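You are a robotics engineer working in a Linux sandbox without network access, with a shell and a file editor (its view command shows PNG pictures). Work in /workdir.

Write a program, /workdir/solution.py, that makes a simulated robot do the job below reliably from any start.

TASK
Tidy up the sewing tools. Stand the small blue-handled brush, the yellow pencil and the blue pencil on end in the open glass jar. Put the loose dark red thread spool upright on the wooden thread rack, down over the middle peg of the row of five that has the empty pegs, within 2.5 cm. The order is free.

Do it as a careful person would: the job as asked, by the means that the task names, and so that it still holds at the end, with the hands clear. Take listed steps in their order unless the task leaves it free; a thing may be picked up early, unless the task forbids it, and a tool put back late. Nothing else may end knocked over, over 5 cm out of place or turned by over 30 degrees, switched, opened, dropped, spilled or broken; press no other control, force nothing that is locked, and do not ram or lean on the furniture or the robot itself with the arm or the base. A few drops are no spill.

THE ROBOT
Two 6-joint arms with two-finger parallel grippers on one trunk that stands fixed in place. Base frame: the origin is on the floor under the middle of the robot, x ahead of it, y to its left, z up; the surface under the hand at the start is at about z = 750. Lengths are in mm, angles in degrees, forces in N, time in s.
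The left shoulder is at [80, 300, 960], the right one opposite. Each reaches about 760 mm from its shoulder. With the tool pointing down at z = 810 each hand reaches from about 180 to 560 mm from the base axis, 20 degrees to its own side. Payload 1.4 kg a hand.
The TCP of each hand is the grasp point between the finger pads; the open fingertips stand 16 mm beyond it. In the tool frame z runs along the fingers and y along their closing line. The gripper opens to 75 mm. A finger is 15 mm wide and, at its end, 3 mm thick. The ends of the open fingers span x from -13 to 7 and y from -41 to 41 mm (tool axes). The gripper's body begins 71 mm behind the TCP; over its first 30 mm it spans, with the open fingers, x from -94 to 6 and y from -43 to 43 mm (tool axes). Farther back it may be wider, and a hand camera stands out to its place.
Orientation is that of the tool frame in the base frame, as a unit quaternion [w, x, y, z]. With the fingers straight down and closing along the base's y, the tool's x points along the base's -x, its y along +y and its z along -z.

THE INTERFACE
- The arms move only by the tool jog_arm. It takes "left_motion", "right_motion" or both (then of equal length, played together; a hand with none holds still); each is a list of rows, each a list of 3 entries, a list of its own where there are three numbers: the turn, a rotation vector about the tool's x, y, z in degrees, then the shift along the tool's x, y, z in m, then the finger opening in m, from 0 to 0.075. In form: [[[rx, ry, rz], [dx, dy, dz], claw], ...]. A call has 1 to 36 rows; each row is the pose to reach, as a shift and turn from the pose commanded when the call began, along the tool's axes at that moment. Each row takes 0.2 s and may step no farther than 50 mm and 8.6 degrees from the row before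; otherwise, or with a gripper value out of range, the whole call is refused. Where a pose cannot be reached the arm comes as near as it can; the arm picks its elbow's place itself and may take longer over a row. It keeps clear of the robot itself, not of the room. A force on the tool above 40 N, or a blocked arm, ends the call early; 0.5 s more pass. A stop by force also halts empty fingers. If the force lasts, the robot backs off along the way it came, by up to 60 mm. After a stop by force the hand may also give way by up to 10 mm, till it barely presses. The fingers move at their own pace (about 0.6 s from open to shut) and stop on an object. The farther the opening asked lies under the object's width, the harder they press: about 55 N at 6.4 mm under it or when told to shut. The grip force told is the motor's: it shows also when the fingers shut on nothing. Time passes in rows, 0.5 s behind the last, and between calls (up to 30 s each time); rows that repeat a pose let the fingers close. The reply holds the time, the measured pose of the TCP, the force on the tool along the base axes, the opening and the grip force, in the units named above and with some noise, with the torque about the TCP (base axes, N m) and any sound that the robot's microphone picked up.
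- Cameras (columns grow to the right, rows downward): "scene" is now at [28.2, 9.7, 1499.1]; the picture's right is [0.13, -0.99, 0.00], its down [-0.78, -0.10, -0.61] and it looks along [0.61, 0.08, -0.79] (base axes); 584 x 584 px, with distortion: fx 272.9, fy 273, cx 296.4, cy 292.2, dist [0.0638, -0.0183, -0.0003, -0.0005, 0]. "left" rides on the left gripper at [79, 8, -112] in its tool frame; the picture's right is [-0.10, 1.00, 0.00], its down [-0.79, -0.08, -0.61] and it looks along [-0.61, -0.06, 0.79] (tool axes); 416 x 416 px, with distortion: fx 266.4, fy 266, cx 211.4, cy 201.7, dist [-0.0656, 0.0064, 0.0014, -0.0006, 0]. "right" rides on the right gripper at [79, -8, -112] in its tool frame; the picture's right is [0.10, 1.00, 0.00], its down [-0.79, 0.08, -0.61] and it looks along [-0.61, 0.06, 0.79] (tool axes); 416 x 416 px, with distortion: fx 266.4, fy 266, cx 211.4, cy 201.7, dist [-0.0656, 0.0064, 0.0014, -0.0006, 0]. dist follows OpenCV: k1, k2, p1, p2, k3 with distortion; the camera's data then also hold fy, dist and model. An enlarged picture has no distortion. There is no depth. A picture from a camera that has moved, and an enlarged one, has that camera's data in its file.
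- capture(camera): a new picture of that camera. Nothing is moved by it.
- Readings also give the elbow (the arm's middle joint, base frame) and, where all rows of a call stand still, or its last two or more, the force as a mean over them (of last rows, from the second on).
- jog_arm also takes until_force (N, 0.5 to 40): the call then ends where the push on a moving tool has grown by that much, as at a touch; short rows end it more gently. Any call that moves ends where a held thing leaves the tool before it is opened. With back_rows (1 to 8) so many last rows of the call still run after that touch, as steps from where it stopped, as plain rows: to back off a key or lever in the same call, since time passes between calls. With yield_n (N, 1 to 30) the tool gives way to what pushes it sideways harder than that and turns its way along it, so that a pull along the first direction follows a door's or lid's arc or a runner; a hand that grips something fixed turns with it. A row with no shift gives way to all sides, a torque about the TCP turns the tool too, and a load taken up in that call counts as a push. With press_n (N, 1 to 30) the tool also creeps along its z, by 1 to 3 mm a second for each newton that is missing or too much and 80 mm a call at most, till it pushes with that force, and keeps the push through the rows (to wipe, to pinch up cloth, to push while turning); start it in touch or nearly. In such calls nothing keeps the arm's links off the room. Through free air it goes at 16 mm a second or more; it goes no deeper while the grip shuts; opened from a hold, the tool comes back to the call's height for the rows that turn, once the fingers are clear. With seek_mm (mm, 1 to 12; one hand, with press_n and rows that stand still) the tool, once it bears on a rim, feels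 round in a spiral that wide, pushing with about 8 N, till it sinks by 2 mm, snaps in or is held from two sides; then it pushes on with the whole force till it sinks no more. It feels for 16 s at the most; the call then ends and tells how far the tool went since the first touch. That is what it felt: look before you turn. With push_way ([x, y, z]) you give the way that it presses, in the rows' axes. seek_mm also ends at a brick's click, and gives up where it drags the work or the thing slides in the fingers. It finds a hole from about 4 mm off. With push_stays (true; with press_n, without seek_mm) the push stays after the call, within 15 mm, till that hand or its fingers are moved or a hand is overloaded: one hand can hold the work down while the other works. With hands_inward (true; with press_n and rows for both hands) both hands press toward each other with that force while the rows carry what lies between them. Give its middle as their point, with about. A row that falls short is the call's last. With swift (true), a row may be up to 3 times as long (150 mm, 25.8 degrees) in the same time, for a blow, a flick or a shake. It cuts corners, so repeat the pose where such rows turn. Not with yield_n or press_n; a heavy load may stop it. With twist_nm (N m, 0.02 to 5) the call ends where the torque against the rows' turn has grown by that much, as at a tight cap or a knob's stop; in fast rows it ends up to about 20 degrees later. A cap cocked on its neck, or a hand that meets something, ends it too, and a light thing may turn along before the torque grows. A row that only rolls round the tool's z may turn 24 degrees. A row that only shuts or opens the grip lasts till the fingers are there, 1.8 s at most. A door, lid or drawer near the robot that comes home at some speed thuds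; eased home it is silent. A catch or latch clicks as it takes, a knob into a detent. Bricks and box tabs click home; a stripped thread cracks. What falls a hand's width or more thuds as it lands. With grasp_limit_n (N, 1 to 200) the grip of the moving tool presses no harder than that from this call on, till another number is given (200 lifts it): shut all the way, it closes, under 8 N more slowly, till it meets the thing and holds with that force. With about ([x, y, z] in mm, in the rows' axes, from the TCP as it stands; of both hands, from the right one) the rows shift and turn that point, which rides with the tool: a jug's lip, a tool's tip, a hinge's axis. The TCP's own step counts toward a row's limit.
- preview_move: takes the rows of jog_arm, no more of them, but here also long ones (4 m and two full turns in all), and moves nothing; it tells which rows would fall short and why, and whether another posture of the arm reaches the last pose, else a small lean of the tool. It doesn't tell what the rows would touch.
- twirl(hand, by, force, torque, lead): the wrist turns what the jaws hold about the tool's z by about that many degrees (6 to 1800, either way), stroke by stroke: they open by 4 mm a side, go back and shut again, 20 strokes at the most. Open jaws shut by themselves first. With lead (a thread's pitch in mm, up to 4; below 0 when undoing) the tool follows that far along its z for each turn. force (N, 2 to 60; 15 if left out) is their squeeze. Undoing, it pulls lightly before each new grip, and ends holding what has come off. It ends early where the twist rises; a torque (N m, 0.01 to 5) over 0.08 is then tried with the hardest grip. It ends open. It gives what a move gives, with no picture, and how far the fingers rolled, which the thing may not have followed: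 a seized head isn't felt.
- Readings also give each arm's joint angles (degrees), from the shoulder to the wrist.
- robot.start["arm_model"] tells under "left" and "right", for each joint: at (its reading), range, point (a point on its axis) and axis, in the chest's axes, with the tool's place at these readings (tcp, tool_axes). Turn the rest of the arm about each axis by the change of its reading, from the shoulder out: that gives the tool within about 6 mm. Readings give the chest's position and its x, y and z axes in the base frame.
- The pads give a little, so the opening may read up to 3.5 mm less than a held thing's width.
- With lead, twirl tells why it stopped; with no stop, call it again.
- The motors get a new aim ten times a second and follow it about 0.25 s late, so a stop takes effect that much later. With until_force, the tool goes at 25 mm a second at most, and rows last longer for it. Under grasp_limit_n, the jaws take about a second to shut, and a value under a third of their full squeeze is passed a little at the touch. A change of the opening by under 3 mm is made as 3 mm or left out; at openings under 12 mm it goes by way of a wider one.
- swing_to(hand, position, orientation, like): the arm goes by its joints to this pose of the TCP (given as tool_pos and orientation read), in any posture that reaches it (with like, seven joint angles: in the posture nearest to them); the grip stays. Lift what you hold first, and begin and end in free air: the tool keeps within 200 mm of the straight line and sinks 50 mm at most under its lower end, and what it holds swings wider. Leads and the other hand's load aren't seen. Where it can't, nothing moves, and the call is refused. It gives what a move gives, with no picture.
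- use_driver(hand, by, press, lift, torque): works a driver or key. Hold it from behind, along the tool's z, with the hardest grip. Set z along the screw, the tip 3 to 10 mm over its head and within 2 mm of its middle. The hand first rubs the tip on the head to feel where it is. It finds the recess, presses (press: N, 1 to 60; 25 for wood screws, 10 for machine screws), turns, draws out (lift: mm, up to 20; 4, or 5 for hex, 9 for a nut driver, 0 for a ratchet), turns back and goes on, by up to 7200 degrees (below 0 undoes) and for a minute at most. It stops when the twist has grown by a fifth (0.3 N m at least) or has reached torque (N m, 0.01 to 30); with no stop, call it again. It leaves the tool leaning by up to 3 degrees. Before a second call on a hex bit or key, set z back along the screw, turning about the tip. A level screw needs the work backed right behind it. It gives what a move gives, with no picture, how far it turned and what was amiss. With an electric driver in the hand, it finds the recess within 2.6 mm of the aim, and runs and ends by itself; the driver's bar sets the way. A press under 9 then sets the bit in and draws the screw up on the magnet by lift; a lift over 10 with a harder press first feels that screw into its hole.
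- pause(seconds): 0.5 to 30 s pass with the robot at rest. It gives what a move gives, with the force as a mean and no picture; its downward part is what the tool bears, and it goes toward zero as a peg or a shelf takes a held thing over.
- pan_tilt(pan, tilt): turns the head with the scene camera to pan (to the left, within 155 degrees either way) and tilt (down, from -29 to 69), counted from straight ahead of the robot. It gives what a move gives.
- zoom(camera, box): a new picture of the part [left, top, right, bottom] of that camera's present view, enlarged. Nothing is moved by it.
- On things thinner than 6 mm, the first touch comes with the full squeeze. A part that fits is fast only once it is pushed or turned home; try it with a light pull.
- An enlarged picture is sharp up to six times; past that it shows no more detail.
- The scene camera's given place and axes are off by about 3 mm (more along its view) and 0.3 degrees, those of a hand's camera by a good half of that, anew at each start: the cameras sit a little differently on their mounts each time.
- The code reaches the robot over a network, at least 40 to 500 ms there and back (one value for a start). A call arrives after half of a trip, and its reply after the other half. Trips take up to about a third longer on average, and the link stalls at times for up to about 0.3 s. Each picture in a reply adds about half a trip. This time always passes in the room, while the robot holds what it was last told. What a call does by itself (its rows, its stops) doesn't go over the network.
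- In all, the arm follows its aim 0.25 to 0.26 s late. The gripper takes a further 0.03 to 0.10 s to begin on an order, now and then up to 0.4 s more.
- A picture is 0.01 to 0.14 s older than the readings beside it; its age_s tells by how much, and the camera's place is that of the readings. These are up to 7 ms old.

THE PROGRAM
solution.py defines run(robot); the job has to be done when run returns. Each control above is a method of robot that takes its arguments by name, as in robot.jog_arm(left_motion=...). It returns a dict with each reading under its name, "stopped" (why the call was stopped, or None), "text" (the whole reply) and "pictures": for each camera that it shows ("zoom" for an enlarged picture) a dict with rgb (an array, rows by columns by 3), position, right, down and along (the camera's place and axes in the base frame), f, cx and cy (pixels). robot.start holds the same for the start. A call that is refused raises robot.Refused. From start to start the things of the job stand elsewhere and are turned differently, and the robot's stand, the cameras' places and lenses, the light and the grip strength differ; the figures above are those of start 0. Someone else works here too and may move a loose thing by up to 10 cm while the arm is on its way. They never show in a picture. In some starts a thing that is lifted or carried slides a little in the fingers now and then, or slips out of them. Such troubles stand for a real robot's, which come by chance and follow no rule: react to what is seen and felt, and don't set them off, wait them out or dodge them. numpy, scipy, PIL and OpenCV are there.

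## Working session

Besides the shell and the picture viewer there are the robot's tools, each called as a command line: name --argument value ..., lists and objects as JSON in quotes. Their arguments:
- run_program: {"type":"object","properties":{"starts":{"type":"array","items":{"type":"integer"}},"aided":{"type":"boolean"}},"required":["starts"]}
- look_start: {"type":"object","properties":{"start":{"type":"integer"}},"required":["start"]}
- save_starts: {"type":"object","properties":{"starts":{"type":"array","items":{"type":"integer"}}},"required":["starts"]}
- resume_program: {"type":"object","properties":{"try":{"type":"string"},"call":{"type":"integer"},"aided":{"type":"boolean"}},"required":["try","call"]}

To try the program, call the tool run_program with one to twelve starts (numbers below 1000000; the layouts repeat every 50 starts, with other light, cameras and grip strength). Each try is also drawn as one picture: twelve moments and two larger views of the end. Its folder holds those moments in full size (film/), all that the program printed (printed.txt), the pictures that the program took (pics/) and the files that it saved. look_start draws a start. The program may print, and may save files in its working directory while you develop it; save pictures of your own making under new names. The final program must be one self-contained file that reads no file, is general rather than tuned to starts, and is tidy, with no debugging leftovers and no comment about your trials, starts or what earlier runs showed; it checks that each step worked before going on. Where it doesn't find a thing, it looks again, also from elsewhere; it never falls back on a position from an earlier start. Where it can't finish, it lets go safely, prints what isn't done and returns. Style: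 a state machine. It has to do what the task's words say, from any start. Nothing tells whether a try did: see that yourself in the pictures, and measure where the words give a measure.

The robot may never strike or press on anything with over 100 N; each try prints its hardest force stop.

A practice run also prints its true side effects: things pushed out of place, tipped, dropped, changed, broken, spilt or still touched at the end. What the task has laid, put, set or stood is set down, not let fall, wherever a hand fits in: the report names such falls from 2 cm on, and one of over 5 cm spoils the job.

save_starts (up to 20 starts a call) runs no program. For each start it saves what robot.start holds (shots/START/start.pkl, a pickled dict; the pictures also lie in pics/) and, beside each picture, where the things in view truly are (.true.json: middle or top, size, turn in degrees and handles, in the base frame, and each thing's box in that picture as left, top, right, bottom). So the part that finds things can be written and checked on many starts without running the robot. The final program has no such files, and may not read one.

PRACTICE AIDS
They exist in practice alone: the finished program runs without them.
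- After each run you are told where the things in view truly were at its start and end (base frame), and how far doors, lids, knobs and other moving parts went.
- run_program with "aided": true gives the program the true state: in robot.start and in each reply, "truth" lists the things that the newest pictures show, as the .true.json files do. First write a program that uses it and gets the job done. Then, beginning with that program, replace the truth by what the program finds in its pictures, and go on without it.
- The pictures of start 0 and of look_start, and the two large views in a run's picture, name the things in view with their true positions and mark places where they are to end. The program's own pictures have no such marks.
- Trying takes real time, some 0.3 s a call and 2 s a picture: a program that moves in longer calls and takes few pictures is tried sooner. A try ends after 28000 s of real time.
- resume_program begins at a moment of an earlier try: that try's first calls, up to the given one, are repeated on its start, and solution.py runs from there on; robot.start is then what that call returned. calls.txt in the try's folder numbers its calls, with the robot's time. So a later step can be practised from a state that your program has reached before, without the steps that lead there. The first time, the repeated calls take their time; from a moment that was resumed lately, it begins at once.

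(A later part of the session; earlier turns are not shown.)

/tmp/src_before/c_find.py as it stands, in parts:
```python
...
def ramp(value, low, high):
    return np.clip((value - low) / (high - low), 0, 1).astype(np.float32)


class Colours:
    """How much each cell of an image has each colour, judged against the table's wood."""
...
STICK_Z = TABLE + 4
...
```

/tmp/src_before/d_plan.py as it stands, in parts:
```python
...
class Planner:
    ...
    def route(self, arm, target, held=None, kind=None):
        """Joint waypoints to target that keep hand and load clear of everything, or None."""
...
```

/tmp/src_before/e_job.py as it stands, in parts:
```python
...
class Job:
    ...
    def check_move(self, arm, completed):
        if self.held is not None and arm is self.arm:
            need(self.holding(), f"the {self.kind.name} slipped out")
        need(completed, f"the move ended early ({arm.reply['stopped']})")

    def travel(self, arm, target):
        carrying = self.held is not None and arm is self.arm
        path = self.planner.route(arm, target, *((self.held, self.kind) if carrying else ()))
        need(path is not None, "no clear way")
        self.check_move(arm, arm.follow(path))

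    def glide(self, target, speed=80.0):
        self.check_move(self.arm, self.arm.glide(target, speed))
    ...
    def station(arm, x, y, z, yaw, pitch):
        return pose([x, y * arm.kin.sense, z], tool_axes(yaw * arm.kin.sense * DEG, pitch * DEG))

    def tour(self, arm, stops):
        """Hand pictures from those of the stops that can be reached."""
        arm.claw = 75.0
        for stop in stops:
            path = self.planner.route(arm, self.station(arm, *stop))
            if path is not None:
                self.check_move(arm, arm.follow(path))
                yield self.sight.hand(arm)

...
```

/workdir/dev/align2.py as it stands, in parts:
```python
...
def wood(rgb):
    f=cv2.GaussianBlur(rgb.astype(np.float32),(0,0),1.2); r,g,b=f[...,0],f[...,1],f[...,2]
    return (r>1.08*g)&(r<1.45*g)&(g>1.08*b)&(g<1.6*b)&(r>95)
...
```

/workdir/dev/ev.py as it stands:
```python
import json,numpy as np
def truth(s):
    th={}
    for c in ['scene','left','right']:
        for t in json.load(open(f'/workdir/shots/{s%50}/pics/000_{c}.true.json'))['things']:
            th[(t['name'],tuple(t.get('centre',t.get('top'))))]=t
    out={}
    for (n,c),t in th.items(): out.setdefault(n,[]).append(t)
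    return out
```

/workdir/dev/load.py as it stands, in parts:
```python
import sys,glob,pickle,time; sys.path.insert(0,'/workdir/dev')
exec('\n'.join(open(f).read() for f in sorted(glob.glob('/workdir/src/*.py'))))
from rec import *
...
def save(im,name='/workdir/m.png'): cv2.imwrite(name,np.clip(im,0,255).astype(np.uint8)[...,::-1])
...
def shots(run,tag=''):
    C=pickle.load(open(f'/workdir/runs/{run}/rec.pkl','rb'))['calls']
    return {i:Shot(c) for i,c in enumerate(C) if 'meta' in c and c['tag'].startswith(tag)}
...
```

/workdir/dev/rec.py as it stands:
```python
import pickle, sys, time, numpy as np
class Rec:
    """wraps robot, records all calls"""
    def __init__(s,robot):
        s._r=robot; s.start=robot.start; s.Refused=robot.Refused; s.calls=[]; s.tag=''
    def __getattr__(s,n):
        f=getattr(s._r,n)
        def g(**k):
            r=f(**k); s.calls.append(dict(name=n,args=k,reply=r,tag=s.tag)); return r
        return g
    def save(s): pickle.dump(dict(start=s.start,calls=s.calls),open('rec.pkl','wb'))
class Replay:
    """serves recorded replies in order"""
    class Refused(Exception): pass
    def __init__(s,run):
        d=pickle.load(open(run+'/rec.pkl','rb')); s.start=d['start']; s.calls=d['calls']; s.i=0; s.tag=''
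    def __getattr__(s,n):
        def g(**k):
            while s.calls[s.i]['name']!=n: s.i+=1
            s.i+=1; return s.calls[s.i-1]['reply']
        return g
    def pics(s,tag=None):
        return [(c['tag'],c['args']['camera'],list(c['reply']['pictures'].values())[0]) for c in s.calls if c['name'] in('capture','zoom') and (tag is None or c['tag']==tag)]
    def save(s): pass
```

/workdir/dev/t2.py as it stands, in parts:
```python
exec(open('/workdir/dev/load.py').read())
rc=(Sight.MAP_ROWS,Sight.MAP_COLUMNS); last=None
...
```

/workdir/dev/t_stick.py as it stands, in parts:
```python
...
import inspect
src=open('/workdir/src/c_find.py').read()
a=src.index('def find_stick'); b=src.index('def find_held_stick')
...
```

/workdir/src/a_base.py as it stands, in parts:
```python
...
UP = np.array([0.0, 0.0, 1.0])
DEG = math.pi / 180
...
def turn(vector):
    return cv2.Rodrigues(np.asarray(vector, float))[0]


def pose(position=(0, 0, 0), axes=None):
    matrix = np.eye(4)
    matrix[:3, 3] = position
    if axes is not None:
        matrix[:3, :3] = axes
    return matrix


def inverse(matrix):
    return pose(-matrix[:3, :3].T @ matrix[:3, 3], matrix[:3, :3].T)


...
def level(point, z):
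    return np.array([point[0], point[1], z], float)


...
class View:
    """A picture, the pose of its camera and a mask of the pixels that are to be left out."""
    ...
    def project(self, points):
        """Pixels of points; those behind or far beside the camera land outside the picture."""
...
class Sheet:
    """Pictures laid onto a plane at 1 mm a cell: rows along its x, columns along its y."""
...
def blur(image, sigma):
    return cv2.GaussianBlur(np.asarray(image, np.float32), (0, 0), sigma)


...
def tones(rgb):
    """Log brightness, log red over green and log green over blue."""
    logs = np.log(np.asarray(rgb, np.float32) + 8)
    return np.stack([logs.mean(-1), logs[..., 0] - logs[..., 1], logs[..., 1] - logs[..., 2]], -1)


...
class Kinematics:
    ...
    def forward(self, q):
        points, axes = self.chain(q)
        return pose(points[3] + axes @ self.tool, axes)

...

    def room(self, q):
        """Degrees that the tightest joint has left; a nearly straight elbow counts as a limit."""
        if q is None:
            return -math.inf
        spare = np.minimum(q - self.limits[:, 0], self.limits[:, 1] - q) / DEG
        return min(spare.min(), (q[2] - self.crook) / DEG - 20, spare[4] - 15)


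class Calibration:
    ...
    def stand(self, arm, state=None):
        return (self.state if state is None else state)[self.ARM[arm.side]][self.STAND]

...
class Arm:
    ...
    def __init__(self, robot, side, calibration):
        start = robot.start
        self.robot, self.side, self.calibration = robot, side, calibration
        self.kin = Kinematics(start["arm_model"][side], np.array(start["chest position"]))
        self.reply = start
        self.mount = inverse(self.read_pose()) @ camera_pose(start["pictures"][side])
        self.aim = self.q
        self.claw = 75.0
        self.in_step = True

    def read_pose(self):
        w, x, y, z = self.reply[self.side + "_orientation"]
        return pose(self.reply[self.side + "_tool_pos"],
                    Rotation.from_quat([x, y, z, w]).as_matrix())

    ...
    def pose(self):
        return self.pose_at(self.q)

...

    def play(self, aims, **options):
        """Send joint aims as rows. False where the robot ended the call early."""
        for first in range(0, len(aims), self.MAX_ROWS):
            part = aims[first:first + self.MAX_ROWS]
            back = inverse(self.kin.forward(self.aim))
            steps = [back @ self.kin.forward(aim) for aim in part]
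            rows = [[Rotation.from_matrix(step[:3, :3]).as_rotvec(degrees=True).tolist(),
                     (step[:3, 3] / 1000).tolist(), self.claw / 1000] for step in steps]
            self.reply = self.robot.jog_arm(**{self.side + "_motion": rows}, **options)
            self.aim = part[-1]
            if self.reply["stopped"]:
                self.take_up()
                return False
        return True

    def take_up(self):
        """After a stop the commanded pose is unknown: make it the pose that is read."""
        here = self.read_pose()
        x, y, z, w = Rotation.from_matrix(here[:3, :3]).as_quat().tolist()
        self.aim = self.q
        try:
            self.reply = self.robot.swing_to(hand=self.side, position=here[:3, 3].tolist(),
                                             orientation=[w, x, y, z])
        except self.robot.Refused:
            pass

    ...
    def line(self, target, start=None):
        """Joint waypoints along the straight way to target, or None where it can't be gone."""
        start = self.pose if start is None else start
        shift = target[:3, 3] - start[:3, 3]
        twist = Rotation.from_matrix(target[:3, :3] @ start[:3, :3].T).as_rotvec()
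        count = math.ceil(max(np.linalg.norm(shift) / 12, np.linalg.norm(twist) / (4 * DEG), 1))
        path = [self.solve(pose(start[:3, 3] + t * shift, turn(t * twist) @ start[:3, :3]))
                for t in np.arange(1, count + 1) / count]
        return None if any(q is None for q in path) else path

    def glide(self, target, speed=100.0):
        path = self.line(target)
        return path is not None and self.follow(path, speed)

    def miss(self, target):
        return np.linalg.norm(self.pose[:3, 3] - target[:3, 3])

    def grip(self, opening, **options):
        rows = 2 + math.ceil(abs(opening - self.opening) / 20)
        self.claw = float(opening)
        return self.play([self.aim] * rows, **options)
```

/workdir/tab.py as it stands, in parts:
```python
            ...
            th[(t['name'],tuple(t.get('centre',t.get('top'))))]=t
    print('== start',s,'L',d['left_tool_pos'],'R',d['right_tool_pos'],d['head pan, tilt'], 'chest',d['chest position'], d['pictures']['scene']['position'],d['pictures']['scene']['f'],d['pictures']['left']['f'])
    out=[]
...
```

```bash
cd /workdir; cut -c1-190 runs/013_start7/out.txt | grep -v "spool score" | head -70; for s in 0 51 2 4 5 6 8 10 11 12 13; do echo "== $s"; grep -E "Setback|Not done|All four|Traceback" runs/013_start$s/out.txt | uniq -c; done
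```

```text
[0] prepare brush
[32] look brush
   seen {'brus': [331, -66, 754], 'yell': [449, -277, 754], 'blue': [402, -29, 754], 'spoo': [498, 265, 778]} jar [ 589.5 -190.5  750. ] others 1 pegs 6 done []
[40] select brush
[40] approach brush right [375.9 -64.3 765.5] (2, -15) o23 
[41] confirm brush
   confirm Rod([380.7 -64.3 754. ] [-100.    -2.6    0. ]) Rod([381.8 -64.1 754. ] [-99.9  -3.6   0. ])
[42] grasp brush
   down [ 1.2 -1.6 -2.7] 2.9 [2.8, 0.5, 5.2]
   gripped 8.8
[46] show brush
   show 8.8 Rod([-11.6   8.4  10.4] [97.2 -0.  23.7]) Rod([-9.2  0.   9.4] [96.5 -0.  26.3])
[48] insert brush
   goal [ 587.2 -190.4  851. ] Rod([ 589.  -181.4  757. ] [ 14.2 -10.   98.5])
   insert [-0.3 -0.3 -1.6] [0.1, -0.5, 1.3]
   insert [ 1.2 -0.2 -1.7] [0.5, -0.9, 2.2]
   insert [-1.   0.2 -2.9] [-2.2, -2.1, 1.6]
   insert [-1.3  0.1 -2.8] [0.4, -0.8, 0.7]
[53] release brush
  (no grain match)
[57] look brush
   standing brush 1 [98.1 35.4] 0.9816975 0.95420563
   seen {'brus': [332, -37, 754], 'yell': [449, -277, 754], 'blue': [402, -29, 754], 'spoo': [498, 265, 778]} jar [ 589.8 -190.9  750. ] others 1 pegs 6 done []
[67] select brush
[67] approach brush right [376.5 -31.9 765.5] (7, -15) o34 
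[68] confirm brush
   confirm None Rod([382.4 -31.2 754. ] [-99.3 -12.    0. ])
Setback in confirm: the brush isn't seen where it was
[69] recover brush
[70] look brush
   standing brush 1 [98.  35.2] 0.9811579 0.95301074
   seen {'brus': [332, -37, 754], 'yell': [449, -277, 754], 'blue': [402, -29, 754], 'spoo': [498, 265, 778]} jar [ 589.8 -191.   750. ] others 1 pegs 6 done []
[80] select brush
[80] approach brush right [331.7 -37.4 765. ] (7, 0) o34 REST [ 420. -100.  765.]
[81] confirm brush
   confirm None Rod([382.4 -31.3 754. ] [-99.3 -12.    0. ])
[82] grasp brush
Setback in grasp: the move ended early (None)
[84] recover brush
[85] look brush
   standing brush 1 [98.5 34.9] 0.9853936 0.9639428
   seen {'brus': [332, -38, 754], 'yell': [449, -277, 754], 'blue': [402, -29, 754], 'spoo': [498, 265, 778]} jar [ 589.9 -191.2  750. ] others 1 pegs 6 done []
[95] select brush
[95] approach brush right [376.5 -32.1 765.5] (7, -15) o34 
[96] confirm brush
   confirm None Rod([382.4 -31.4 754. ] [-99.3 -12.    0. ])
Setback in confirm: the brush isn't seen where it was
[97] recover brush
[98] look brush
   standing brush 1 [98.6 34.9] 0.98607063 0.9655541
   seen {'brus': [332, -38, 754], 'yell': [449, -277, 754], 'blue': [402, -29, 754], 'spoo': [498, 265, 778]} jar [ 589.9 -191.3  750. ] others 1 pegs 6 done []
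[108] select brush
[108] approach brush right [376.4 -32.1 765.5] (7, -15) o34 
[109] confirm brush
   confirm None Rod([382.2 -31.4 754. ] [-99.3 -12.1   0. ])
[110] grasp brush
Setback in grasp: the move ended early (None)
[112] recover brush
[113] look brush
   standing brush 1 [98.5 34.9] 0.9852765 0.96354944
   seen {'brus': [332, -38, 754], 'yell': [449, -277, 754], 'blue': [402, -29, 754], 'spoo': [498, 265, 778]} jar [ 589.9 -191.2  750. ] others 1 pegs 6 done []
[123] select brush
[123] approach brush right [376.3 -32.1 765.5] (7, -15) o34 
[124] confirm brush
   confirm None Rod([382.2 -31.4 754. ] [-99.3 -12.    0. ])
Setback in confirm: the brush isn't seen where it was
[125] recover brush
[126] look brush
   standing brush 1 [98.6 34.8] 0.9862348 0.9660138
   seen {'brus': [332, -38, 754], 'yell': [449, -277, 754], 'blue': [402, -29, 754], 'spoo': [498, 265, 778]} jar [ 589.9 -191.2  750. ] others 1 pegs 6 done []
== 0
      1 All four things are in their places.
== 51
      1 Setback in confirm: the blue pencil isn't seen where it was
      1 All four things are in their places.
== 2
      1 Setback in confirm: the brush isn't seen where it was
      1 Setback in grasp: the yellow pencil slipped out
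      1 All four things are in their places.
== 4
      1 Setback in confirm: the yellow pencil isn't seen where it was
      1 All four things are in their places.
== 5
      1 All four things are in their places.
== 6
      1 All four things are in their places.
== 8
      1 Setback in confirm: the yellow pencil isn't seen where it was
      1 All four things are in their places.
== 10
      1 All four things are in their places.
== 11
      1 Setback in confirm: the yellow pencil isn't seen where it was
      1 All four things are in their places.
== 12
      1 Setback in confirm: the brush isn't seen where it was
      1 Setback in grasp: the fingers closed to 0.0 mm
      1 Not done: brush
== 13
      2 Setback in confirm: the yellow pencil isn't seen where it was
      1 All four things are in their places.
```

View /workdir/runs/013_start7/film.png

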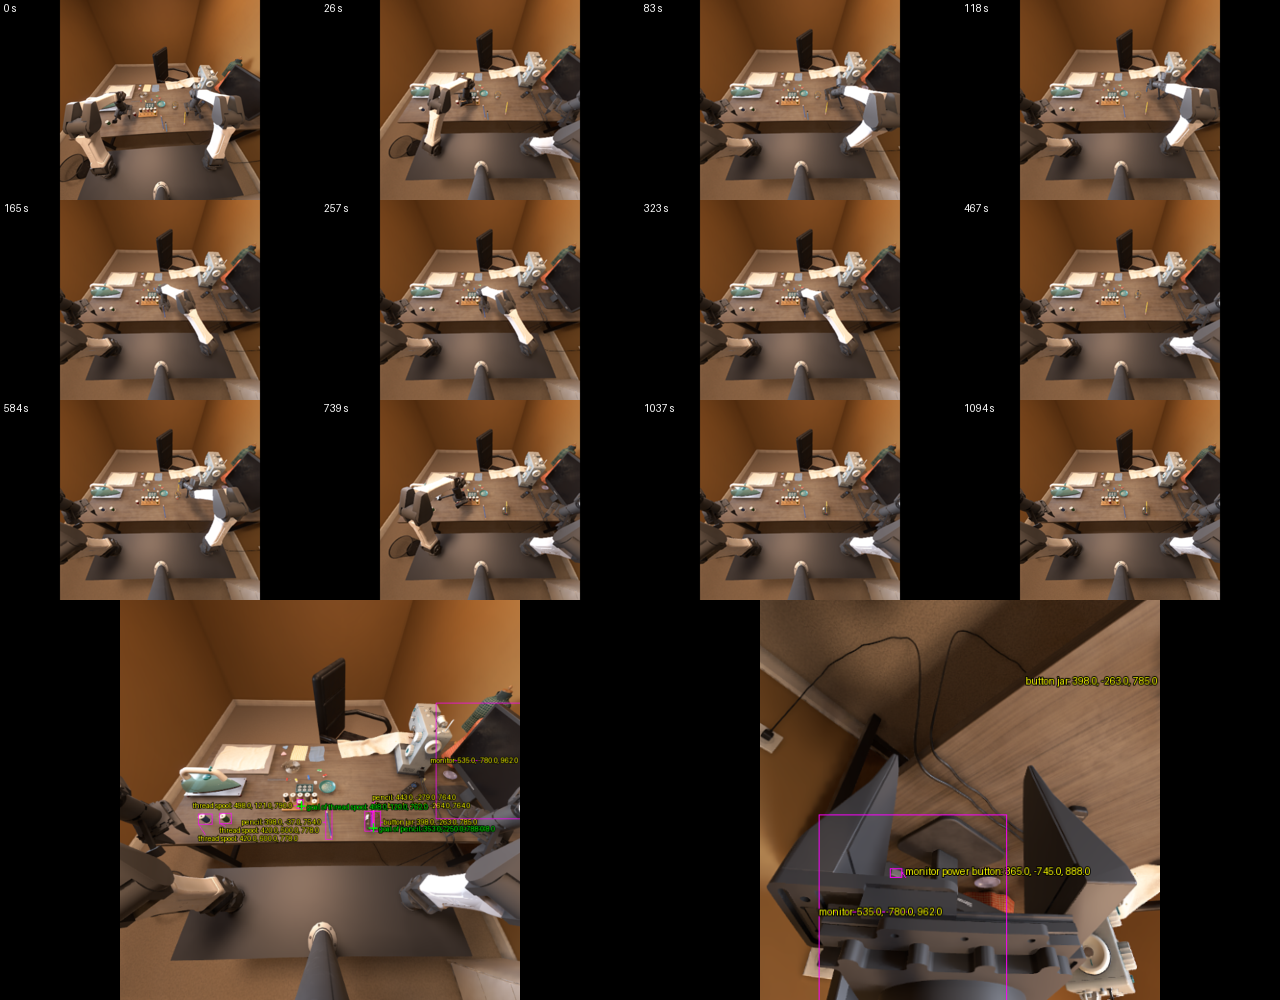

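```bash
cd /workdir; cut -c1-190 runs/013_start7/out.txt | grep -v "spool score" | sed -n '70,175p' | grep -v -E "^\[[0-9]+\] (select|recover|confirm)|standing brush 1 \[98"| head -75; echo; cut -c1-190 runs/013_start12/out.txt | grep -E "standing|seen|Setback|approach|search" | head -50
```

```text
   seen {'brus': [332, -38, 754], 'yell': [449, -277, 754], 'blue': [402, -29, 754], 'spoo': [498, 265, 778]} jar [ 589.9 -191.2  750. ] others 1 pegs 6 done []
[136] approach brush right [376.4 -32.1 765.5] (7, -15) o34 
   confirm None Rod([382.2 -31.4 754. ] [-99.3 -12.1   0. ])
[138] grasp brush
   down [ 5.3  0.6 -0.4] 1.7 [-4.3, -3.7, 11.2]
   gripped 6.0
[142] show brush
   show 6.0 None Rod([-13.5  -0.    8.3] [96.6 -0.  25.7])
[144] insert brush
   goal [ 590.4 -191.4  848.7] Rod([ 586.7 -188.8  757. ] [ 14.2 -10.   98.5])
   insert [ -5.5   0.6 -21.4] [-1.0, 0.0, 1.4]
[147] show brush
   show 5.7 None Rod([-13.5  -0.    8.3] [96.6 -0.  25.7])
[149] insert brush
Setback in insert: the brush can't be brought to its place in this grip
[149] lay_down brush
[153] look brush
   seen {'brus': [332, -39, 754], 'yell': [449, -277, 754], 'blue': [399, -31, 754], 'spoo': [498, 265, 778]} jar [ 589.9 -191.2  750. ] others 1 pegs 6 done []
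[163] approach brush right [376.8 -33.5 765.5] (7, -15) o34 
   confirm None Rod([382.7 -32.8 754. ] [-99.3 -12.1   0. ])
Setback in confirm: the brush isn't seen where it was
[166] look brush
   seen {'brus': [332, -39, 754], 'yell': [449, -277, 754], 'blue': [399, -31, 754], 'spoo': [498, 265, 778]} jar [ 589.9 -191.2  750. ] others 1 pegs 6 done []
[176] approach brush right [376.9 -33.5 765.5] (7, -15) o34 
   confirm None Rod([382.8 -32.8 754. ] [-99.3 -12.1   0. ])
[178] grasp brush
   down [ 6.2 -1.   0.3] 1.3 [-3.1, -3.3, 10.8]
   gripped 5.7
[182] show brush
   show 5.5 None Rod([-14.6   0.    8. ] [96.5 -0.  26.4])
[184] insert brush
   goal [ 590.2 -191.2  847.7] Rod([ 586.1 -190.   757. ] [16.8 -4.5 98.5])
   insert [ -5.1  -0.3 -21.7] [0.3, -0.9, 1.7]
[187] show brush
   show 5.5 None Rod([-14.6   0.    8. ] [96.5 -0.  26.4])
[189] insert brush
Setback in insert: the brush can't be brought to its place in this grip
[189] lay_down brush
[193] look brush
   seen {'brus': [331, -41, 754], 'yell': [449, -277, 754], 'blue': [399, -32, 754], 'spoo': [498, 265, 778]} jar [ 589.9 -191.2  750. ] others 1 pegs 6 done []
[203] approach brush right [376.  -35.  765.5] (7, -15) o34 
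   confirm None Rod([381.9 -34.2 754. ] [-99.2 -12.5   0. ])
Setback in confirm: the brush isn't seen where it was
[206] look brush
   seen {'brus': [332, -40, 754], 'yell': [449, -277, 754], 'blue': [399, -32, 754], 'spoo': [498, 265, 778]} jar [ 589.9 -191.2  750. ] others 1 pegs 6 done []
[216] approach yellow pencil right [ 489.4 -291.   765.3] (-19, -5) o32 
   confirm Rod([ 368.2 -250.2  754. ] [ 94.6 -32.5   0. ]) Rod([ 367.2 -249.9  754. ] [ 94.8 -31.9   0. ])
[218] grasp yellow pencil
   down [ 5.1 -2.4 -0.5] 0.9 [-3.7, -0.4, 10.6]
   gripped 6.0
[222] show yellow pencil
   show 6.0 Rod([124.1   4.4  18.4] [-99.9   0.   -5.2]) Rod([122.7   0.   21. ] [-99.7   0.   -7.9])
[224] insert yellow pencil
   goal [ 588.5 -187.3  882.1] Rod([ 577.7 -187.6  757. ] [15.7  7.3 98.5])
   insert [ -5.7  -1.4 -22.3] [0.7, 0.1, 1.5]
[227] show yellow pencil
   show 6.0 Rod([122.9   4.4  18.3] [-99.9  -0.   -5.1]) Rod([124.1   4.4  18.4] [-99.9   0.   -5.2])
[229] insert yellow pencil
   goal [ 588.8 -197.3  880.9] Rod([ 578.1 -197.4  757. ] [15.7  7.3 98.5])
   insert [ -4.5  -0.2 -20.1] [0.0, 0.9, 2.0]
[232] show yellow pencil
   show 6.0 Rod([123.    4.6  18.3] [-99.9  -0.   -5.1]) Rod([122.9   4.4  18.3] [-99.9  -0.   -5.1])
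[234] insert yellow pencil
   goal [ 583.  -187.   881.3] Rod([ 582.1 -182.3  757. ] [ 7.9  3.7 99.6])
   insert [ -6.   -1.8 -22.9] [-3.2, -1.0, 3.0]
[237] show yellow pencil
   show 6.0 Rod([123.2   4.   18. ] [-99.9   0.   -4.9]) Rod([123.    4.6  18.3] [-99.9  -0.   -5.1])
[239] insert yellow pencil
   goal [ 593.  -208.1  881.5] Rod([ 592.3 -204.1  757. ] [ 7.9  3.7 99.6])
   insert [ -5.   -0.9 -20.4] [-1.3, -1.0, 1.5]
[242] show yellow pencil
   show 6.0 Rod([123.4   4.7  18.1] [-99.9  -0.   -4.9]) Rod([123.2   4.   18. ] [-99.9   0.   -4.9])
[244] insert yellow pencil
   goal [ 583.6 -200.1  881.4] Rod([ 572.7 -199.9  757. ] [15.7  7.3 98.5])
   insert [ -6.6  -2.4 -25.4] [-0.1, 1.3, 1.8]

   seen {'brus': [355, -113, 754], 'yell': [489, -288, 754], 'blue': [470, -5, 754], 'spoo': [498, 311, 778]} jar [ 584.7 -137.2  750. ] others 0 pegs 6 done []
[40] approach brush right [ 384.7 -147.3  765.5] (-49, -15) o34 
   standing brush 1 [64.6  0.6] 0.64614475 0.7742206
   seen {'brus': [591, -128, 801], 'yell': [489, -288, 754], 'blue': [470, -5, 754], 'spoo': [498, 312, 778]} jar [ 584.5 -137.1  750. ] others 0 pegs 6 done ['brus']
[68] approach yellow pencil right [ 476.2 -245.   765.5] (106, -15) o32 
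   standing yellow pencil 0 [88.  88.8] 0.9704625 0.99355716
   standing brush 0 [30.6  0. ] 0.3056888 0.00052483584
   seen {'brus': [469, 44, 754], 'yell': [591, -125, 831], 'blue': [469, -4, 754], 'spoo': [497, 311, 778]} jar [ 584.2 -137.   750. ] others 0 pegs 6 done ['yell']
[96] approach brush right [469.5  37.  766.2] (90, 30) o34 REST [403.5  43.9 766.2]
Setback in confirm: the brush isn't seen where it was
   standing yellow pencil 0 [88. 89.] 0.9723842 0.9958054
   standing brush 0 [30.6  0. ] 0.3062893 0.00034240773
   seen {'brus': None, 'yell': [591, -125, 831], 'blue': [470, -5, 754], 'spoo': [497, 311, 778]} jar [ 584.5 -137.1  750. ] others 0 pegs 6 done ['yell']
[111] search brush
   standing yellow pencil 0 [87.6 89. ] 0.9730522 0.9958054
   standing brush 0 [30.1  0.2] 0.3023926 0.0053037843
   standing yellow pencil 0 [87.2 89. ] 0.97320265 0.9958054
   standing brush 0 [30.4  0.2] 0.30596155 0.0053037843
   standing yellow pencil 0 [87.7 89. ] 0.9737606 0.9958054
   standing brush 0 [30.8  0.2] 0.3103499 0.0053037843
   standing yellow pencil 0 [87.4 89. ] 0.9729996 0.9958054
   standing brush 0 [30.5  0.2] 0.3069412 0.0053037843
   standing yellow pencil 0 [87.5 89. ] 0.9739872 0.9958054
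   standing brush 0 [30.4  0.2] 0.30602986 0.0053037843
   standing yellow pencil 0 [87.5 89. ] 0.97244936 0.9958054
   standing brush 0 [30.4  0.2] 0.30542192 0.0053037843
   standing yellow pencil 0 [87.7 89. ] 0.97356933 0.9958054
   standing brush 0 [30.3  0.2] 0.3051208 0.0053037843
   standing yellow pencil 0 [87.6 89. ] 0.97341454 0.9958054
   standing brush 0 [30.4  0.2] 0.30537984 0.0053037843
   standing yellow pencil 0 [87.6 89. ] 0.9729754 0.9958054
   standing brush 0 [30.5  0.2] 0.30687156 0.0053037843
   seen {'brus': None, 'yell': [591, -125, 831], 'blue': [470, -5, 754], 'spoo': [497, 311, 778]} jar [ 584.5 -137.1  750. ] others 0 pegs 6 done ['yell']
   standing yellow pencil 0 [88.2 88.5] 0.9689768 0.9910947
   standing brush 0 [30.5  0. ] 0.30548707 0.00065208296
   seen {'brus': [469, 44, 754], 'yell': [591, -125, 831], 'blue': [469, -4, 754], 'spoo': [497, 312, 778]} jar [ 584.3 -136.8  750. ] others 0 pegs 6 done ['yell']
[151] approach brush right [469.4  36.8 766.2] (90, 30) o34 REST [403.5  43.9 766.2]
   standing yellow pencil 0 [87.9 88.7] 0.9716764 0.9946672
   standing brush 0 [30.5  0. ] 0.30557382 0.0004903843
   seen {'brus': None, 'yell': [591, -125, 831], 'blue': [421, 6, 754], 'spoo': [497, 311, 778]} jar [ 584.5 -136.9  750. ] others 0 pegs 6 done ['yell']
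[173] search brush
   standing yellow pencil 0 [88.9 87.5] 0.96559995 0.98270285
   standing brush 0 [30.1  0. ] 0.30092794 0.0004903843
   standing yellow pencil 0 [87.8 88.7] 0.97215194 0.9946672
   standing brush 0 [30.2  0.2] 0.30438244 0.005890711
   standing yellow pencil 0 [87.7 88.7] 0.9726641 0.9946672
   standing brush 0 [30.6  0.2] 0.3082734 0.005890711
   standing yellow pencil 0 [87.6 88.7] 0.97269064 0.9946672
   standing brush 0 [30.7  0.2] 0.3088368 0.005890711
   standing yellow pencil 0 [87.6 88.7] 0.97283274 0.9946672
```

```bash
cd /workdir; cat > dev/t3.py <<'E'
exec(open('/workdir/dev/load.py').read())
C=Replay('/workdir/runs/'+sys.argv[1]).calls
for i in eval(sys.argv[2]):
    c=C[i]; r=c['reply']; a=c['args']; rows=a.get('right_motion') or a.get('left_motion')
    print(i,c['name'],c['tag'],len(rows) if rows else a,np.array(rows[-1][1])*1000 if rows else '',r.get('right_tool_pos'),r.get('right_force'),r.get('right_opening'),r['stopped'],'|',r['text'][:330].split('clock')[0].replace('\n',' ') if r['stopped'] or c['name']=='swing_to' else '')
E
python3 dev/t3.py 013_start7 "[80,82,83,84,108,110,111,112,136,138,139]"; sed -n '78,90p' runs/013_start7/calls.txt | cut -c1-250; cut -c1-190 runs/013_start2/out.txt | grep -B6 -A16 "slipped"; python3 dev/t3.py 013_start2 "[i for i,c in enumerate(C) if c['reply']['stopped'] or c['name']=='swing_to']"
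```

```text
80 jog_arm approach:brush 30 [252.86 385.   142.77] [322.7, -42.7, 794.6] [-1.4, -1.5, 1.0] 53.8 None | 
82 jog_arm grasp:brush 3 [-1.62  0.17 39.47] [325.8, -40.3, 768.1] [1.3, 0.3, 1.1] 33.8 stopped in row 3 (right hand): the force on the tool passed its limit at 40 N (the readings are from after the stop); the commanded pose is now the measured one | 
83 swing_to grasp:brush {'hand': 'right', 'position': [325.8, -40.3, 768.1], 'orientation': [0.003999750023435059, -0.06399600037496095, 0.9979376308470471, 0.0029998125175762945]}  [325.8, -40.4, 768.0] [-0.1, -0.6, 0.8] 33.8 None | 
84 jog_arm recover:brush 5 [ -1.77   2.39 -56.56] [323.4, -41.6, 817.7] [1.4, 1.1, -2.5] 33.8 None | 
108 jog_arm approach:brush 31 [227.77 416.39 144.16] [365.4, -37.5, 799.9] [-3.4, -1.9, 1.2] 53.8 None | 
110 jog_arm grasp:brush 3 [-15.52  -3.38  37.44] [367.9, -37.0, 770.8] [0.1, -0.4, 0.6] 33.8 stopped in row 3 (right hand): the force on the tool passed its limit at 40 N (the readings are from after the stop); the commanded pose is now the measured one | 
111 swing_to grasp:brush {'hand': 'right', 'position': [367.9, -37.0, 770.8], 'orientation': [-0.13299527875140496, -0.06499769262286709, 0.9889648923694702, -0.005999787011341579]}  [367.9, -37.0, 770.8] [-1.6, -1.6, -0.3] 33.8 None | 
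112 jog_arm recover:brush 6 [ -0.11  -2.85 -47.63] [379.8, -36.4, 818.0] [-4.7, -2.9, -0.3] 33.8 None | 
136 jog_arm approach:brush 31 [226.86 416.12 144.34] [365.3, -37.5, 799.3] [-3.9, -2.9, 1.6] 53.8 None | 
138 jog_arm grasp:brush 3 [-14.67  -3.82  37.57] [367.4, -37.4, 770.0] [-5.4, -2.8, 5.3] 33.8 None | 
139 jog_arm grasp:brush 5 [-4.29 -0.47 19.11] [367.9, -36.6, 769.0] [-4.3, -3.7, 11.2] 33.8 None | 
78 178.2 s zoom
79 178.6 s zoom
80 182.2 s zoom
81 198.1 s jog_arm
82 198.4 s capture
83 200.6 s jog_arm
84 201.6 s swing_to
85 203.4 s jog_arm
86 210.2 s jog_arm
87 210.6 s zoom
88 211.0 s zoom
89 211.4 s zoom
90 211.9 s zoom
[79] approach yellow pencil right [ 541.2 -360.8  765.5] (-9, 5) o32 
[80] confirm yellow pencil
   confirm Rod([ 417.3 -343.4  754. ] [ 98.8 -15.4   0. ]) Rod([ 415.7 -341.3  754. ] [ 98.8 -15.3   0. ])
[81] grasp yellow pencil
   down [ 0.2  0.1 -0.6] 0.6 [4.3, -1.0, 4.9]
   gripped 5.9
Setback in grasp: the yellow pencil slipped out
[86] recover yellow pencil
[88] look yellow pencil
   standing yellow pencil 1 [9.8 0. ] 0.09839625 1.5699987e-07
   standing brush 0 [28.4 48.1] 0.51961106 0.69969916
   spool score 1.6709709
   seen {'brus': [653, -197, 805], 'yell': [508, -356, 754], 'blue': [413, 15, 754], 'spoo': [497, 257, 778]} jar [ 649.9 -206.   750. ] others 1 pegs 6 done ['brus']
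[98] select yellow pencil
[98] approach yellow pencil right [ 548.3 -361.6  765.5] (-7, 5) o32 
[99] confirm yellow pencil
   confirm Rod([ 424.2 -345.9  754. ] [ 99.2 -12.7   0. ]) Rod([ 422.3 -345.3  754. ] [ 99.2 -12.9   0. ])
[100] grasp yellow pencil
   down [ 1.2 -1.5 -0.6] 0.5 [-3.8, 1.1, 4.3]
   gripped 5.5
[104] show yellow pencil
   show 5.3 Rod([129.6   3.   -0.9] [-99.5  -0.    9.9]) Rod([126.2   0.    0.8] [-99.6   0.    8.5])
[106] insert yellow pencil
84 jog_arm grasp:yellow pencil 7 [-15.75  -0.7  -74.  ] [544.9, -362.3, 823.2] [-1.5, -0.2, -2.3] 0.0 stopped in row 7 (right hand): the held thing left the tool; the commanded pose is now the measured one | 
85 swing_to grasp:yellow pencil {'hand': 'right', 'position': [544.9, -362.3, 823.2], 'orientation': [0.06999562541011355, 0.07199550042183106, 0.9949378183294708, -0.003999750023435059]}  [544.9, -362.4, 822.8] [0.2, -0.6, 0.1] 0.0 None | 
```

```bash
cd /workdir; cat > dev/t_sync.py <<'E'
exec(open('/workdir/dev/load.py').read())
def rp(r,s):
    w,x,y,z=r[s+'_orientation']; return pose(r[s+'_tool_pos'],Rotation.from_quat([x,y,z,w]).as_matrix())
for run in sys.argv[2:]:
    R=Replay('/workdir/runs/'+run); cmd={s:rp(R.start,s) for s in('left','right')}; out=[]
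    for i,c in enumerate(R.calls):
        for s in cmd:
            rows=c['args'].get(s+'_motion')
            if rows:
                cmd[s]=cmd[s]@pose(np.array(rows[-1][1])*1000,turn(np.radians(rows[-1][0]))); r=c['reply']
                d=rp(r,s)[:3,3]-cmd[s][:3,3]
                if sys.argv[1]=='v': print(i,s,c['tag'],len(rows),cmd[s][:3,3].round(),d.round(),r['text'].split('clock')[0].replace('\n',' ')[:260])
                if r['stopped']: cmd[s]=rp(r,s)
                t=r['text'].split('clock')[0].strip()
                if t not in out and sys.argv[1]=='t': out.append(t); print(run,i,c['tag'],d.round(),t[:300].replace('\n',' '))
E
python3 dev/t_sync.py v 013_start7 | sed -n '12,52p' | cut -c1-330; python3 dev/t_sync.py t $(cd runs; ls -d 013*) | sed 's/[0-9.]* s//' | grep -v -i "rows\? done\|^$" | cut -c1-300 | head -30
```

```text
27 right prepare:brush 5 [ 414. -303.  888.] [-0.  1. -3.] 
29 right prepare:brush 29 [ 467. -277.  900.] [ 0. -1. -3.] 
31 right prepare:brush 22 [ 224. -473. 1005.] [ 1.  1. -3.] 
40 right approach:brush 29 [370. -70. 818.] [ 2. -2.  5.] 
42 right grasp:brush 5 [367. -69. 777.] [ 3. -1.  5.] 
43 right grasp:brush 5 [368. -71. 757.] [ 3.  1. 13.] 
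44 right grasp:brush 4 [368. -71. 757.] [ 3.  1. 13.] 
45 right grasp:brush 7 [374. -67. 829.] [-2. -2. -9.] 
46 right show:brush 27 [ 572. -274.  952.] [ 1.  2. -7.] 
48 right insert:brush 23 [ 600. -204.  951.] [-0. -1.  7.] 
49 right insert:brush 6 [ 595. -201.  918.] [ 2. -1.  7.] 
50 right insert:brush 5 [ 590. -198.  891.] [ 4. -1.  7.] 
51 right insert:brush 5 [ 586. -196.  863.] [2. 0. 5.] 
52 right insert:brush 4 [ 582. -194.  841.] [2. 0. 5.] 
53 right release:brush 3 [ 582. -194.  841.] [ 1. -1.  4.] 
54 right release:brush 9 [ 521. -153.  882.] [ 2.  1. -5.] 
55 right release:brush 5 [ 521. -153.  882.] [ 2.  0. -6.] 
57 right look:brush 29 [ 225. -472. 1005.] [ 1.  0. -3.] 
67 right approach:brush 31 [371. -37. 818.] [ 1. -2.  3.] 
69 right recover:brush 10 [386. -40. 865.] [ -7.   0. -22.] 
70 right look:brush 31 [ 224. -473. 1002.] [ -7.  -1. -26.] 
80 right approach:brush 30 [330. -40. 817.] [ -7.  -3. -22.] 
82 right grasp:brush 3 [331. -40. 778.] [-5. -0. -9.] 
84 right recover:brush 5 [327. -38. 825.] [-3. -4. -7.] 
85 right look:brush 30 [ 225. -470. 1002.] [ 1. -1.  0.] 
95 right approach:brush 31 [371. -35. 819.] [ 1. -3.  3.] 
97 right recover:brush 10 [386. -39. 866.] [ -8.   1. -24.] 
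98 right look:brush 31 [ 225. -473. 1002.] [ -6.  -1. -26.] 
108 right approach:brush 31 [370. -35. 819.] [ -5.  -2. -19.] 
110 right grasp:brush 3 [375. -38. 779.] [-7.  1. -8.] 
112 right recover:brush 6 [381. -38. 817.] [-1.  2.  1.] 
113 right look:brush 32 [ 225. -472. 1002.] [ 2.  0. -0.] 
123 right approach:brush 31 [370. -35. 819.] [ 1. -1.  3.] 
125 right recover:brush 9 [385. -38. 867.] [ -9.   0. -23.] 
126 right look:brush 31 [ 224. -472. 1002.] [ -5.  -1. -26.] 
136 right approach:brush 31 [370. -35. 819.] [ -5.  -2. -20.] 
138 right grasp:brush 3 [374. -39. 779.] [-7.  1. -9.] 
139 right grasp:brush 5 [373. -40. 759.] [-5.  3. 10.] 
140 right grasp:brush 4 [373. -40. 759.] [-4.  2.  9.] 
141 right grasp:brush 7 [375. -35. 829.] [ -9.  -4. -32.] 
142 right show:brush 29 [ 571. -276.  935.] [ -6.  -1. -18.] 
013_start0 0 prepare:brush [ 3. -3. -1.] 
013_start10 0 prepare:brush [ 2. -1. -1.] 
013_start11 0 prepare:brush [ 0.  1. -0.] 
013_start12 0 prepare:brush [-0.  0. -1.] 
013_start13 0 prepare:brush [-0.  0.  1.] 
013_start2 0 prepare:brush [ 1.  1. -1.] 
013_start4 0 prepare:brush [ 1. -1.  0.] 
013_start5 0 prepare:brush [1. 0. 0.] 
013_start51 0 prepare:brush [0. 0. 1.] 
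013_start6 0 prepare:brush [ 0. -0. -0.] 
013_start7 0 prepare:brush [ 3. -2. -0.] 
013_start8 0 prepare:brush [ 2. -2. -1.] 
```

```bash
cd /workdir; python3 - <<'E'
exec(open('/workdir/dev/load.py').read())
R=Replay('/workdir/runs/013_start7'); C=R.calls
print(C[69]['reply']['text'][:900]); print(C[67]['reply']['right_joint angles']); print(R.start['arm_model']['right']['range']); print([k for k in C[69]['reply']])
E
cat > dev/t4.py <<'E'
exec(open('/workdir/dev/load.py').read())
ims=[]
for a in sys.argv[1:]:
    run,i0=a.split(':'); i0=int(i0); S=shots(run); ids=[i for i in sorted(S) if i>=i0 and S[i].camera=='scene'][:9]
    sh=Sheet([S[i].view for i in ids[:8]],pose(UP*STICK_Z),(240,600),(-200,160)); ims.append(sh.rgb[::-1,::-1])
    ims.append(cv2.resize(S[ids[8]].view.rgb,(360,360),interpolation=cv2.INTER_AREA))
save(np.vstack([np.hstack(ims[0::2]),np.hstack(ims[1::2])]))
E
python3 dev/t4.py 013_start7:57 013_start12:57 013_start12:86 013_start2:88
```

```text
clock: 168.0
left_tool_pos: [234.7, 464.6, 1003.5]
left_orientation: [0.076, -0.368, 0.926, 0.023]
left_force: [1.7, 0.5, 0.0]
left_moment: [-0.01, -0.03, -0.03]
left_opening: 74.9
left_gripper_force: 0.1
left_joint angles: [-43.8, -5.5, 0.0, 103.6, 72.8, 89.1, -0.4]
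left_elbow: [56.0, 296.1, 1223.1]
right_tool_pos: [378.1, -39.4, 842.4]
right_orientation: [-0.142, -0.06, 0.988, -0.014]
right_force: [-6.8, -2.5, -0.4]
right_moment: [0.03, -0.06, -0.05]
right_opening: 53.8
right_gripper_force: 0.0
right_joint angles: [33.9, 63.8, 0.0, 43.6, 87.6, 83.2, 26.0]
right_elbow: [273.2, -156.8, 1077.0]
right hand out of reach, approached as far as the arm can: row 5 (row 5: joint 4 at its end (1 is at the shoulder); short by 10.0 mm and 0.0 degrees)
right joints allow a turn about the tool's z of: [90.0, -10.0]
chest position: [-0.1, -0.0, 960.0]
chest axes: [[1.0, 0.0, 0.0], [0.0, 1.0, 0.0], [0.
[34.4, 63.1, 0.0, 49.8, 82.0, 83.1, 26.3]
[[-148.0, 173.0], [-88.0, 118.0], [0.0, 0.0], [2.0, 175.0], [-88.0, 88.0], [2.0, 178.0], [-118.0, 118.0]]
['stopped', 'text', 'clock', 'left_tool_pos', 'left_orientation', 'left_force', 'left_moment', 'left_opening', 'left_gripper_force', 'left_joint angles', 'left_elbow', 'right_tool_pos', 'right_orientation', 'right_force', 'right_moment', 'right_opening', 'right_gripper_force', 'right_joint angles', 'right_elbow', 'right hand out of reach, approached as far as the arm can', "right joints allow a turn about the tool's z of", 'chest position', 'chest axes', 'head pan, tilt', 'pictures']
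```

View /workdir/m.png

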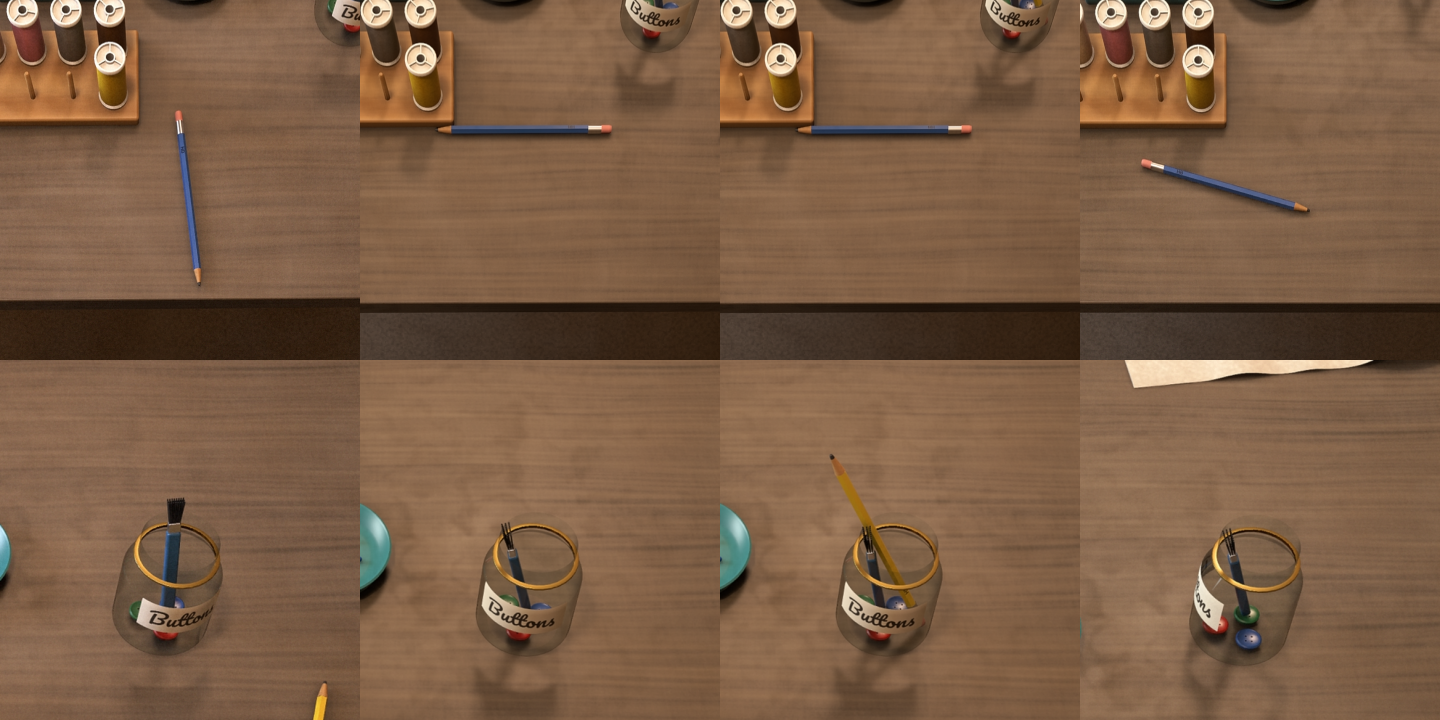

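```bash
cd /workdir; cat > dev/ed.py <<'E'
def sub(path, old, new, count=1):
    path='/workdir/src/'+path; s=open(path).read(); assert old in s, (path, old); open(path,'w').write(s.replace(old,new,count))
def between(path, a, b, new):
    path='/workdir/src/'+path; s=open(path).read(); i=s.index(a); j=s.index(b,i) if b else len(s); open(path,'w').write(s[:i]+new+s[j:])
A,B,C,D,E='a_base.py','b_sight.py','c_find.py','d_plan.py','e_job.py'
E
python3 - <<'EOF'
exec(open('dev/ed.py').read())
between(A,"    def play(","    def take_up",'''    def play(self, aims):
        """Send joint aims as rows. False where the robot ended the call early or fell short."""
        aims = np.clip(aims, self.kin.limits[:, 0] + DEG, self.kin.limits[:, 1] - DEG)
        for first in range(0, len(aims), self.MAX_ROWS):
            part = aims[first:first + self.MAX_ROWS]
            back = inverse(self.kin.forward(self.aim))
            steps = [back @ self.kin.forward(aim) for aim in part]
            rows = [[Rotation.from_matrix(step[:3, :3]).as_rotvec(degrees=True).tolist(),
                     (step[:3, 3] / 1000).tolist(), self.claw / 1000] for step in steps]
            self.reply = self.robot.jog_arm(**{self.side + "_motion": rows})
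            self.aim = part[-1]
            if self.reply["stopped"] or "out of reach" in self.reply["text"]:
                self.take_up()
                return False
        return True

''')
sub(A,'"""After a stop the commanded pose is unknown: make it the pose that is read."""','"""Where the commanded pose is in doubt, make it the pose that is read."""')
sub(A,"        return None if any(q is None for q in path) else path\n","        return path if all(self.kin.within_limits(q) for q in path) else None\n")
sub(A,"    def room(self, q):",'''    def within_limits(self, q):
        return q is not None and ((q > self.limits[:, 0] - DEG) & (q < self.limits[:, 1] + DEG)).all()

    def room(self, q):''')
sub(A,"    def grip(self, opening, **options):","    def grip(self, opening):")
sub(A,"[self.aim] * rows, **options)","[self.aim] * rows)")
sub(A,"        self.in_step = True\n","")
sub(E,'''f"the move ended early ({arm.reply['stopped']})")''','''"a move was stopped or fell short")''')
sub(E,'''        self.check_move(arm, arm.follow(path))

''','''        self.follow(arm, path, target)

    def follow(self, arm, path, target):
        """A move through free air, which has to end where it was meant to."""
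        self.check_move(arm, arm.follow(path))
        if arm.miss(target) > 9:
            arm.take_up()
            self.check_move(arm, arm.glide(target) and arm.miss(target) < 9)

''')
sub(E,'''            path = self.planner.route(arm, self.station(arm, *stop))
            if path is not None:
                self.check_move(arm, arm.follow(path))
''','''            target = self.station(arm, *stop)
            path = self.planner.route(arm, target)
            if path is not None:
                self.follow(arm, path, target)
''')
EOF
cat > dev/t_stand.py <<'E'
exec(open('/workdir/dev/load.py').read())
import os
if not os.path.exists('/tmp/stand.pkl'):
    D=[]
    for d in sorted(glob.glob('/workdir/runs/01[23]_*')):
        run=os.path.basename(d)
        if run in('013_start7','012_start0'): continue
        S=shots(run); inside=[]; side=None; ids=sorted(S); fresh=False
        for i in ids:
            s=S[i]
            if s.tag.startswith('release'): inside.append(s.kind); side=s; fresh=True
            if s.tag.startswith('look') and fresh and all(k in S and S[k].tag==s.tag for k in range(i-8,i)):
                D.append((run,i,list(inside),s.jar,[(s.view.picture,s.pose,s.wood['scene']),(side.view.picture,side.pose,side.wood['right'])])); fresh=False
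            if s.tag=='show:brush' and not inside:
                D.append((run,i,[],s.jar,[(s.view.picture,s.pose,s.wood['scene'])]))
    pickle.dump(D,open('/tmp/stand.pkl','wb'))
D=pickle.load(open('/tmp/stand.pkl','rb')); ims=[]
for run,i,inside,jar,L in D:
    for p,P,w in L[:1]:
        v=View(p,P); c=v.project(level(jar,800)); r=v.focal[0]*70/np.linalg.norm(jar-v.eye); 
        im=cv2.resize(cv2.getRectSubPix(v.rgb,(int(1.4*r),int(2*r)),tuple(c)),(112,160),interpolation=cv2.INTER_AREA)
        t=tones(blur(im,.7))-w; b=Colours(im,w).blue; light,red,green=np.moveaxis(t,-1,0)
        b2=ramp(-red-green,.4,.65)*ramp(-red,.15,.28)*np.maximum(ramp(-light,.1,.4),ramp(-red-green,.7,.9))*ramp(0.35*red-green,-.03,.1)
        if len(inside)<2: ims.append(np.hstack([im,np.dstack([b,b2,b2])*255]))
while len(ims)%6: ims.append(ims[0]*0)
save(np.vstack([np.hstack(ims[i:i+6]) for i in range(0,len(ims),6)]))
E
python3 dev/t_stand.py
```

```text
(no output)
```

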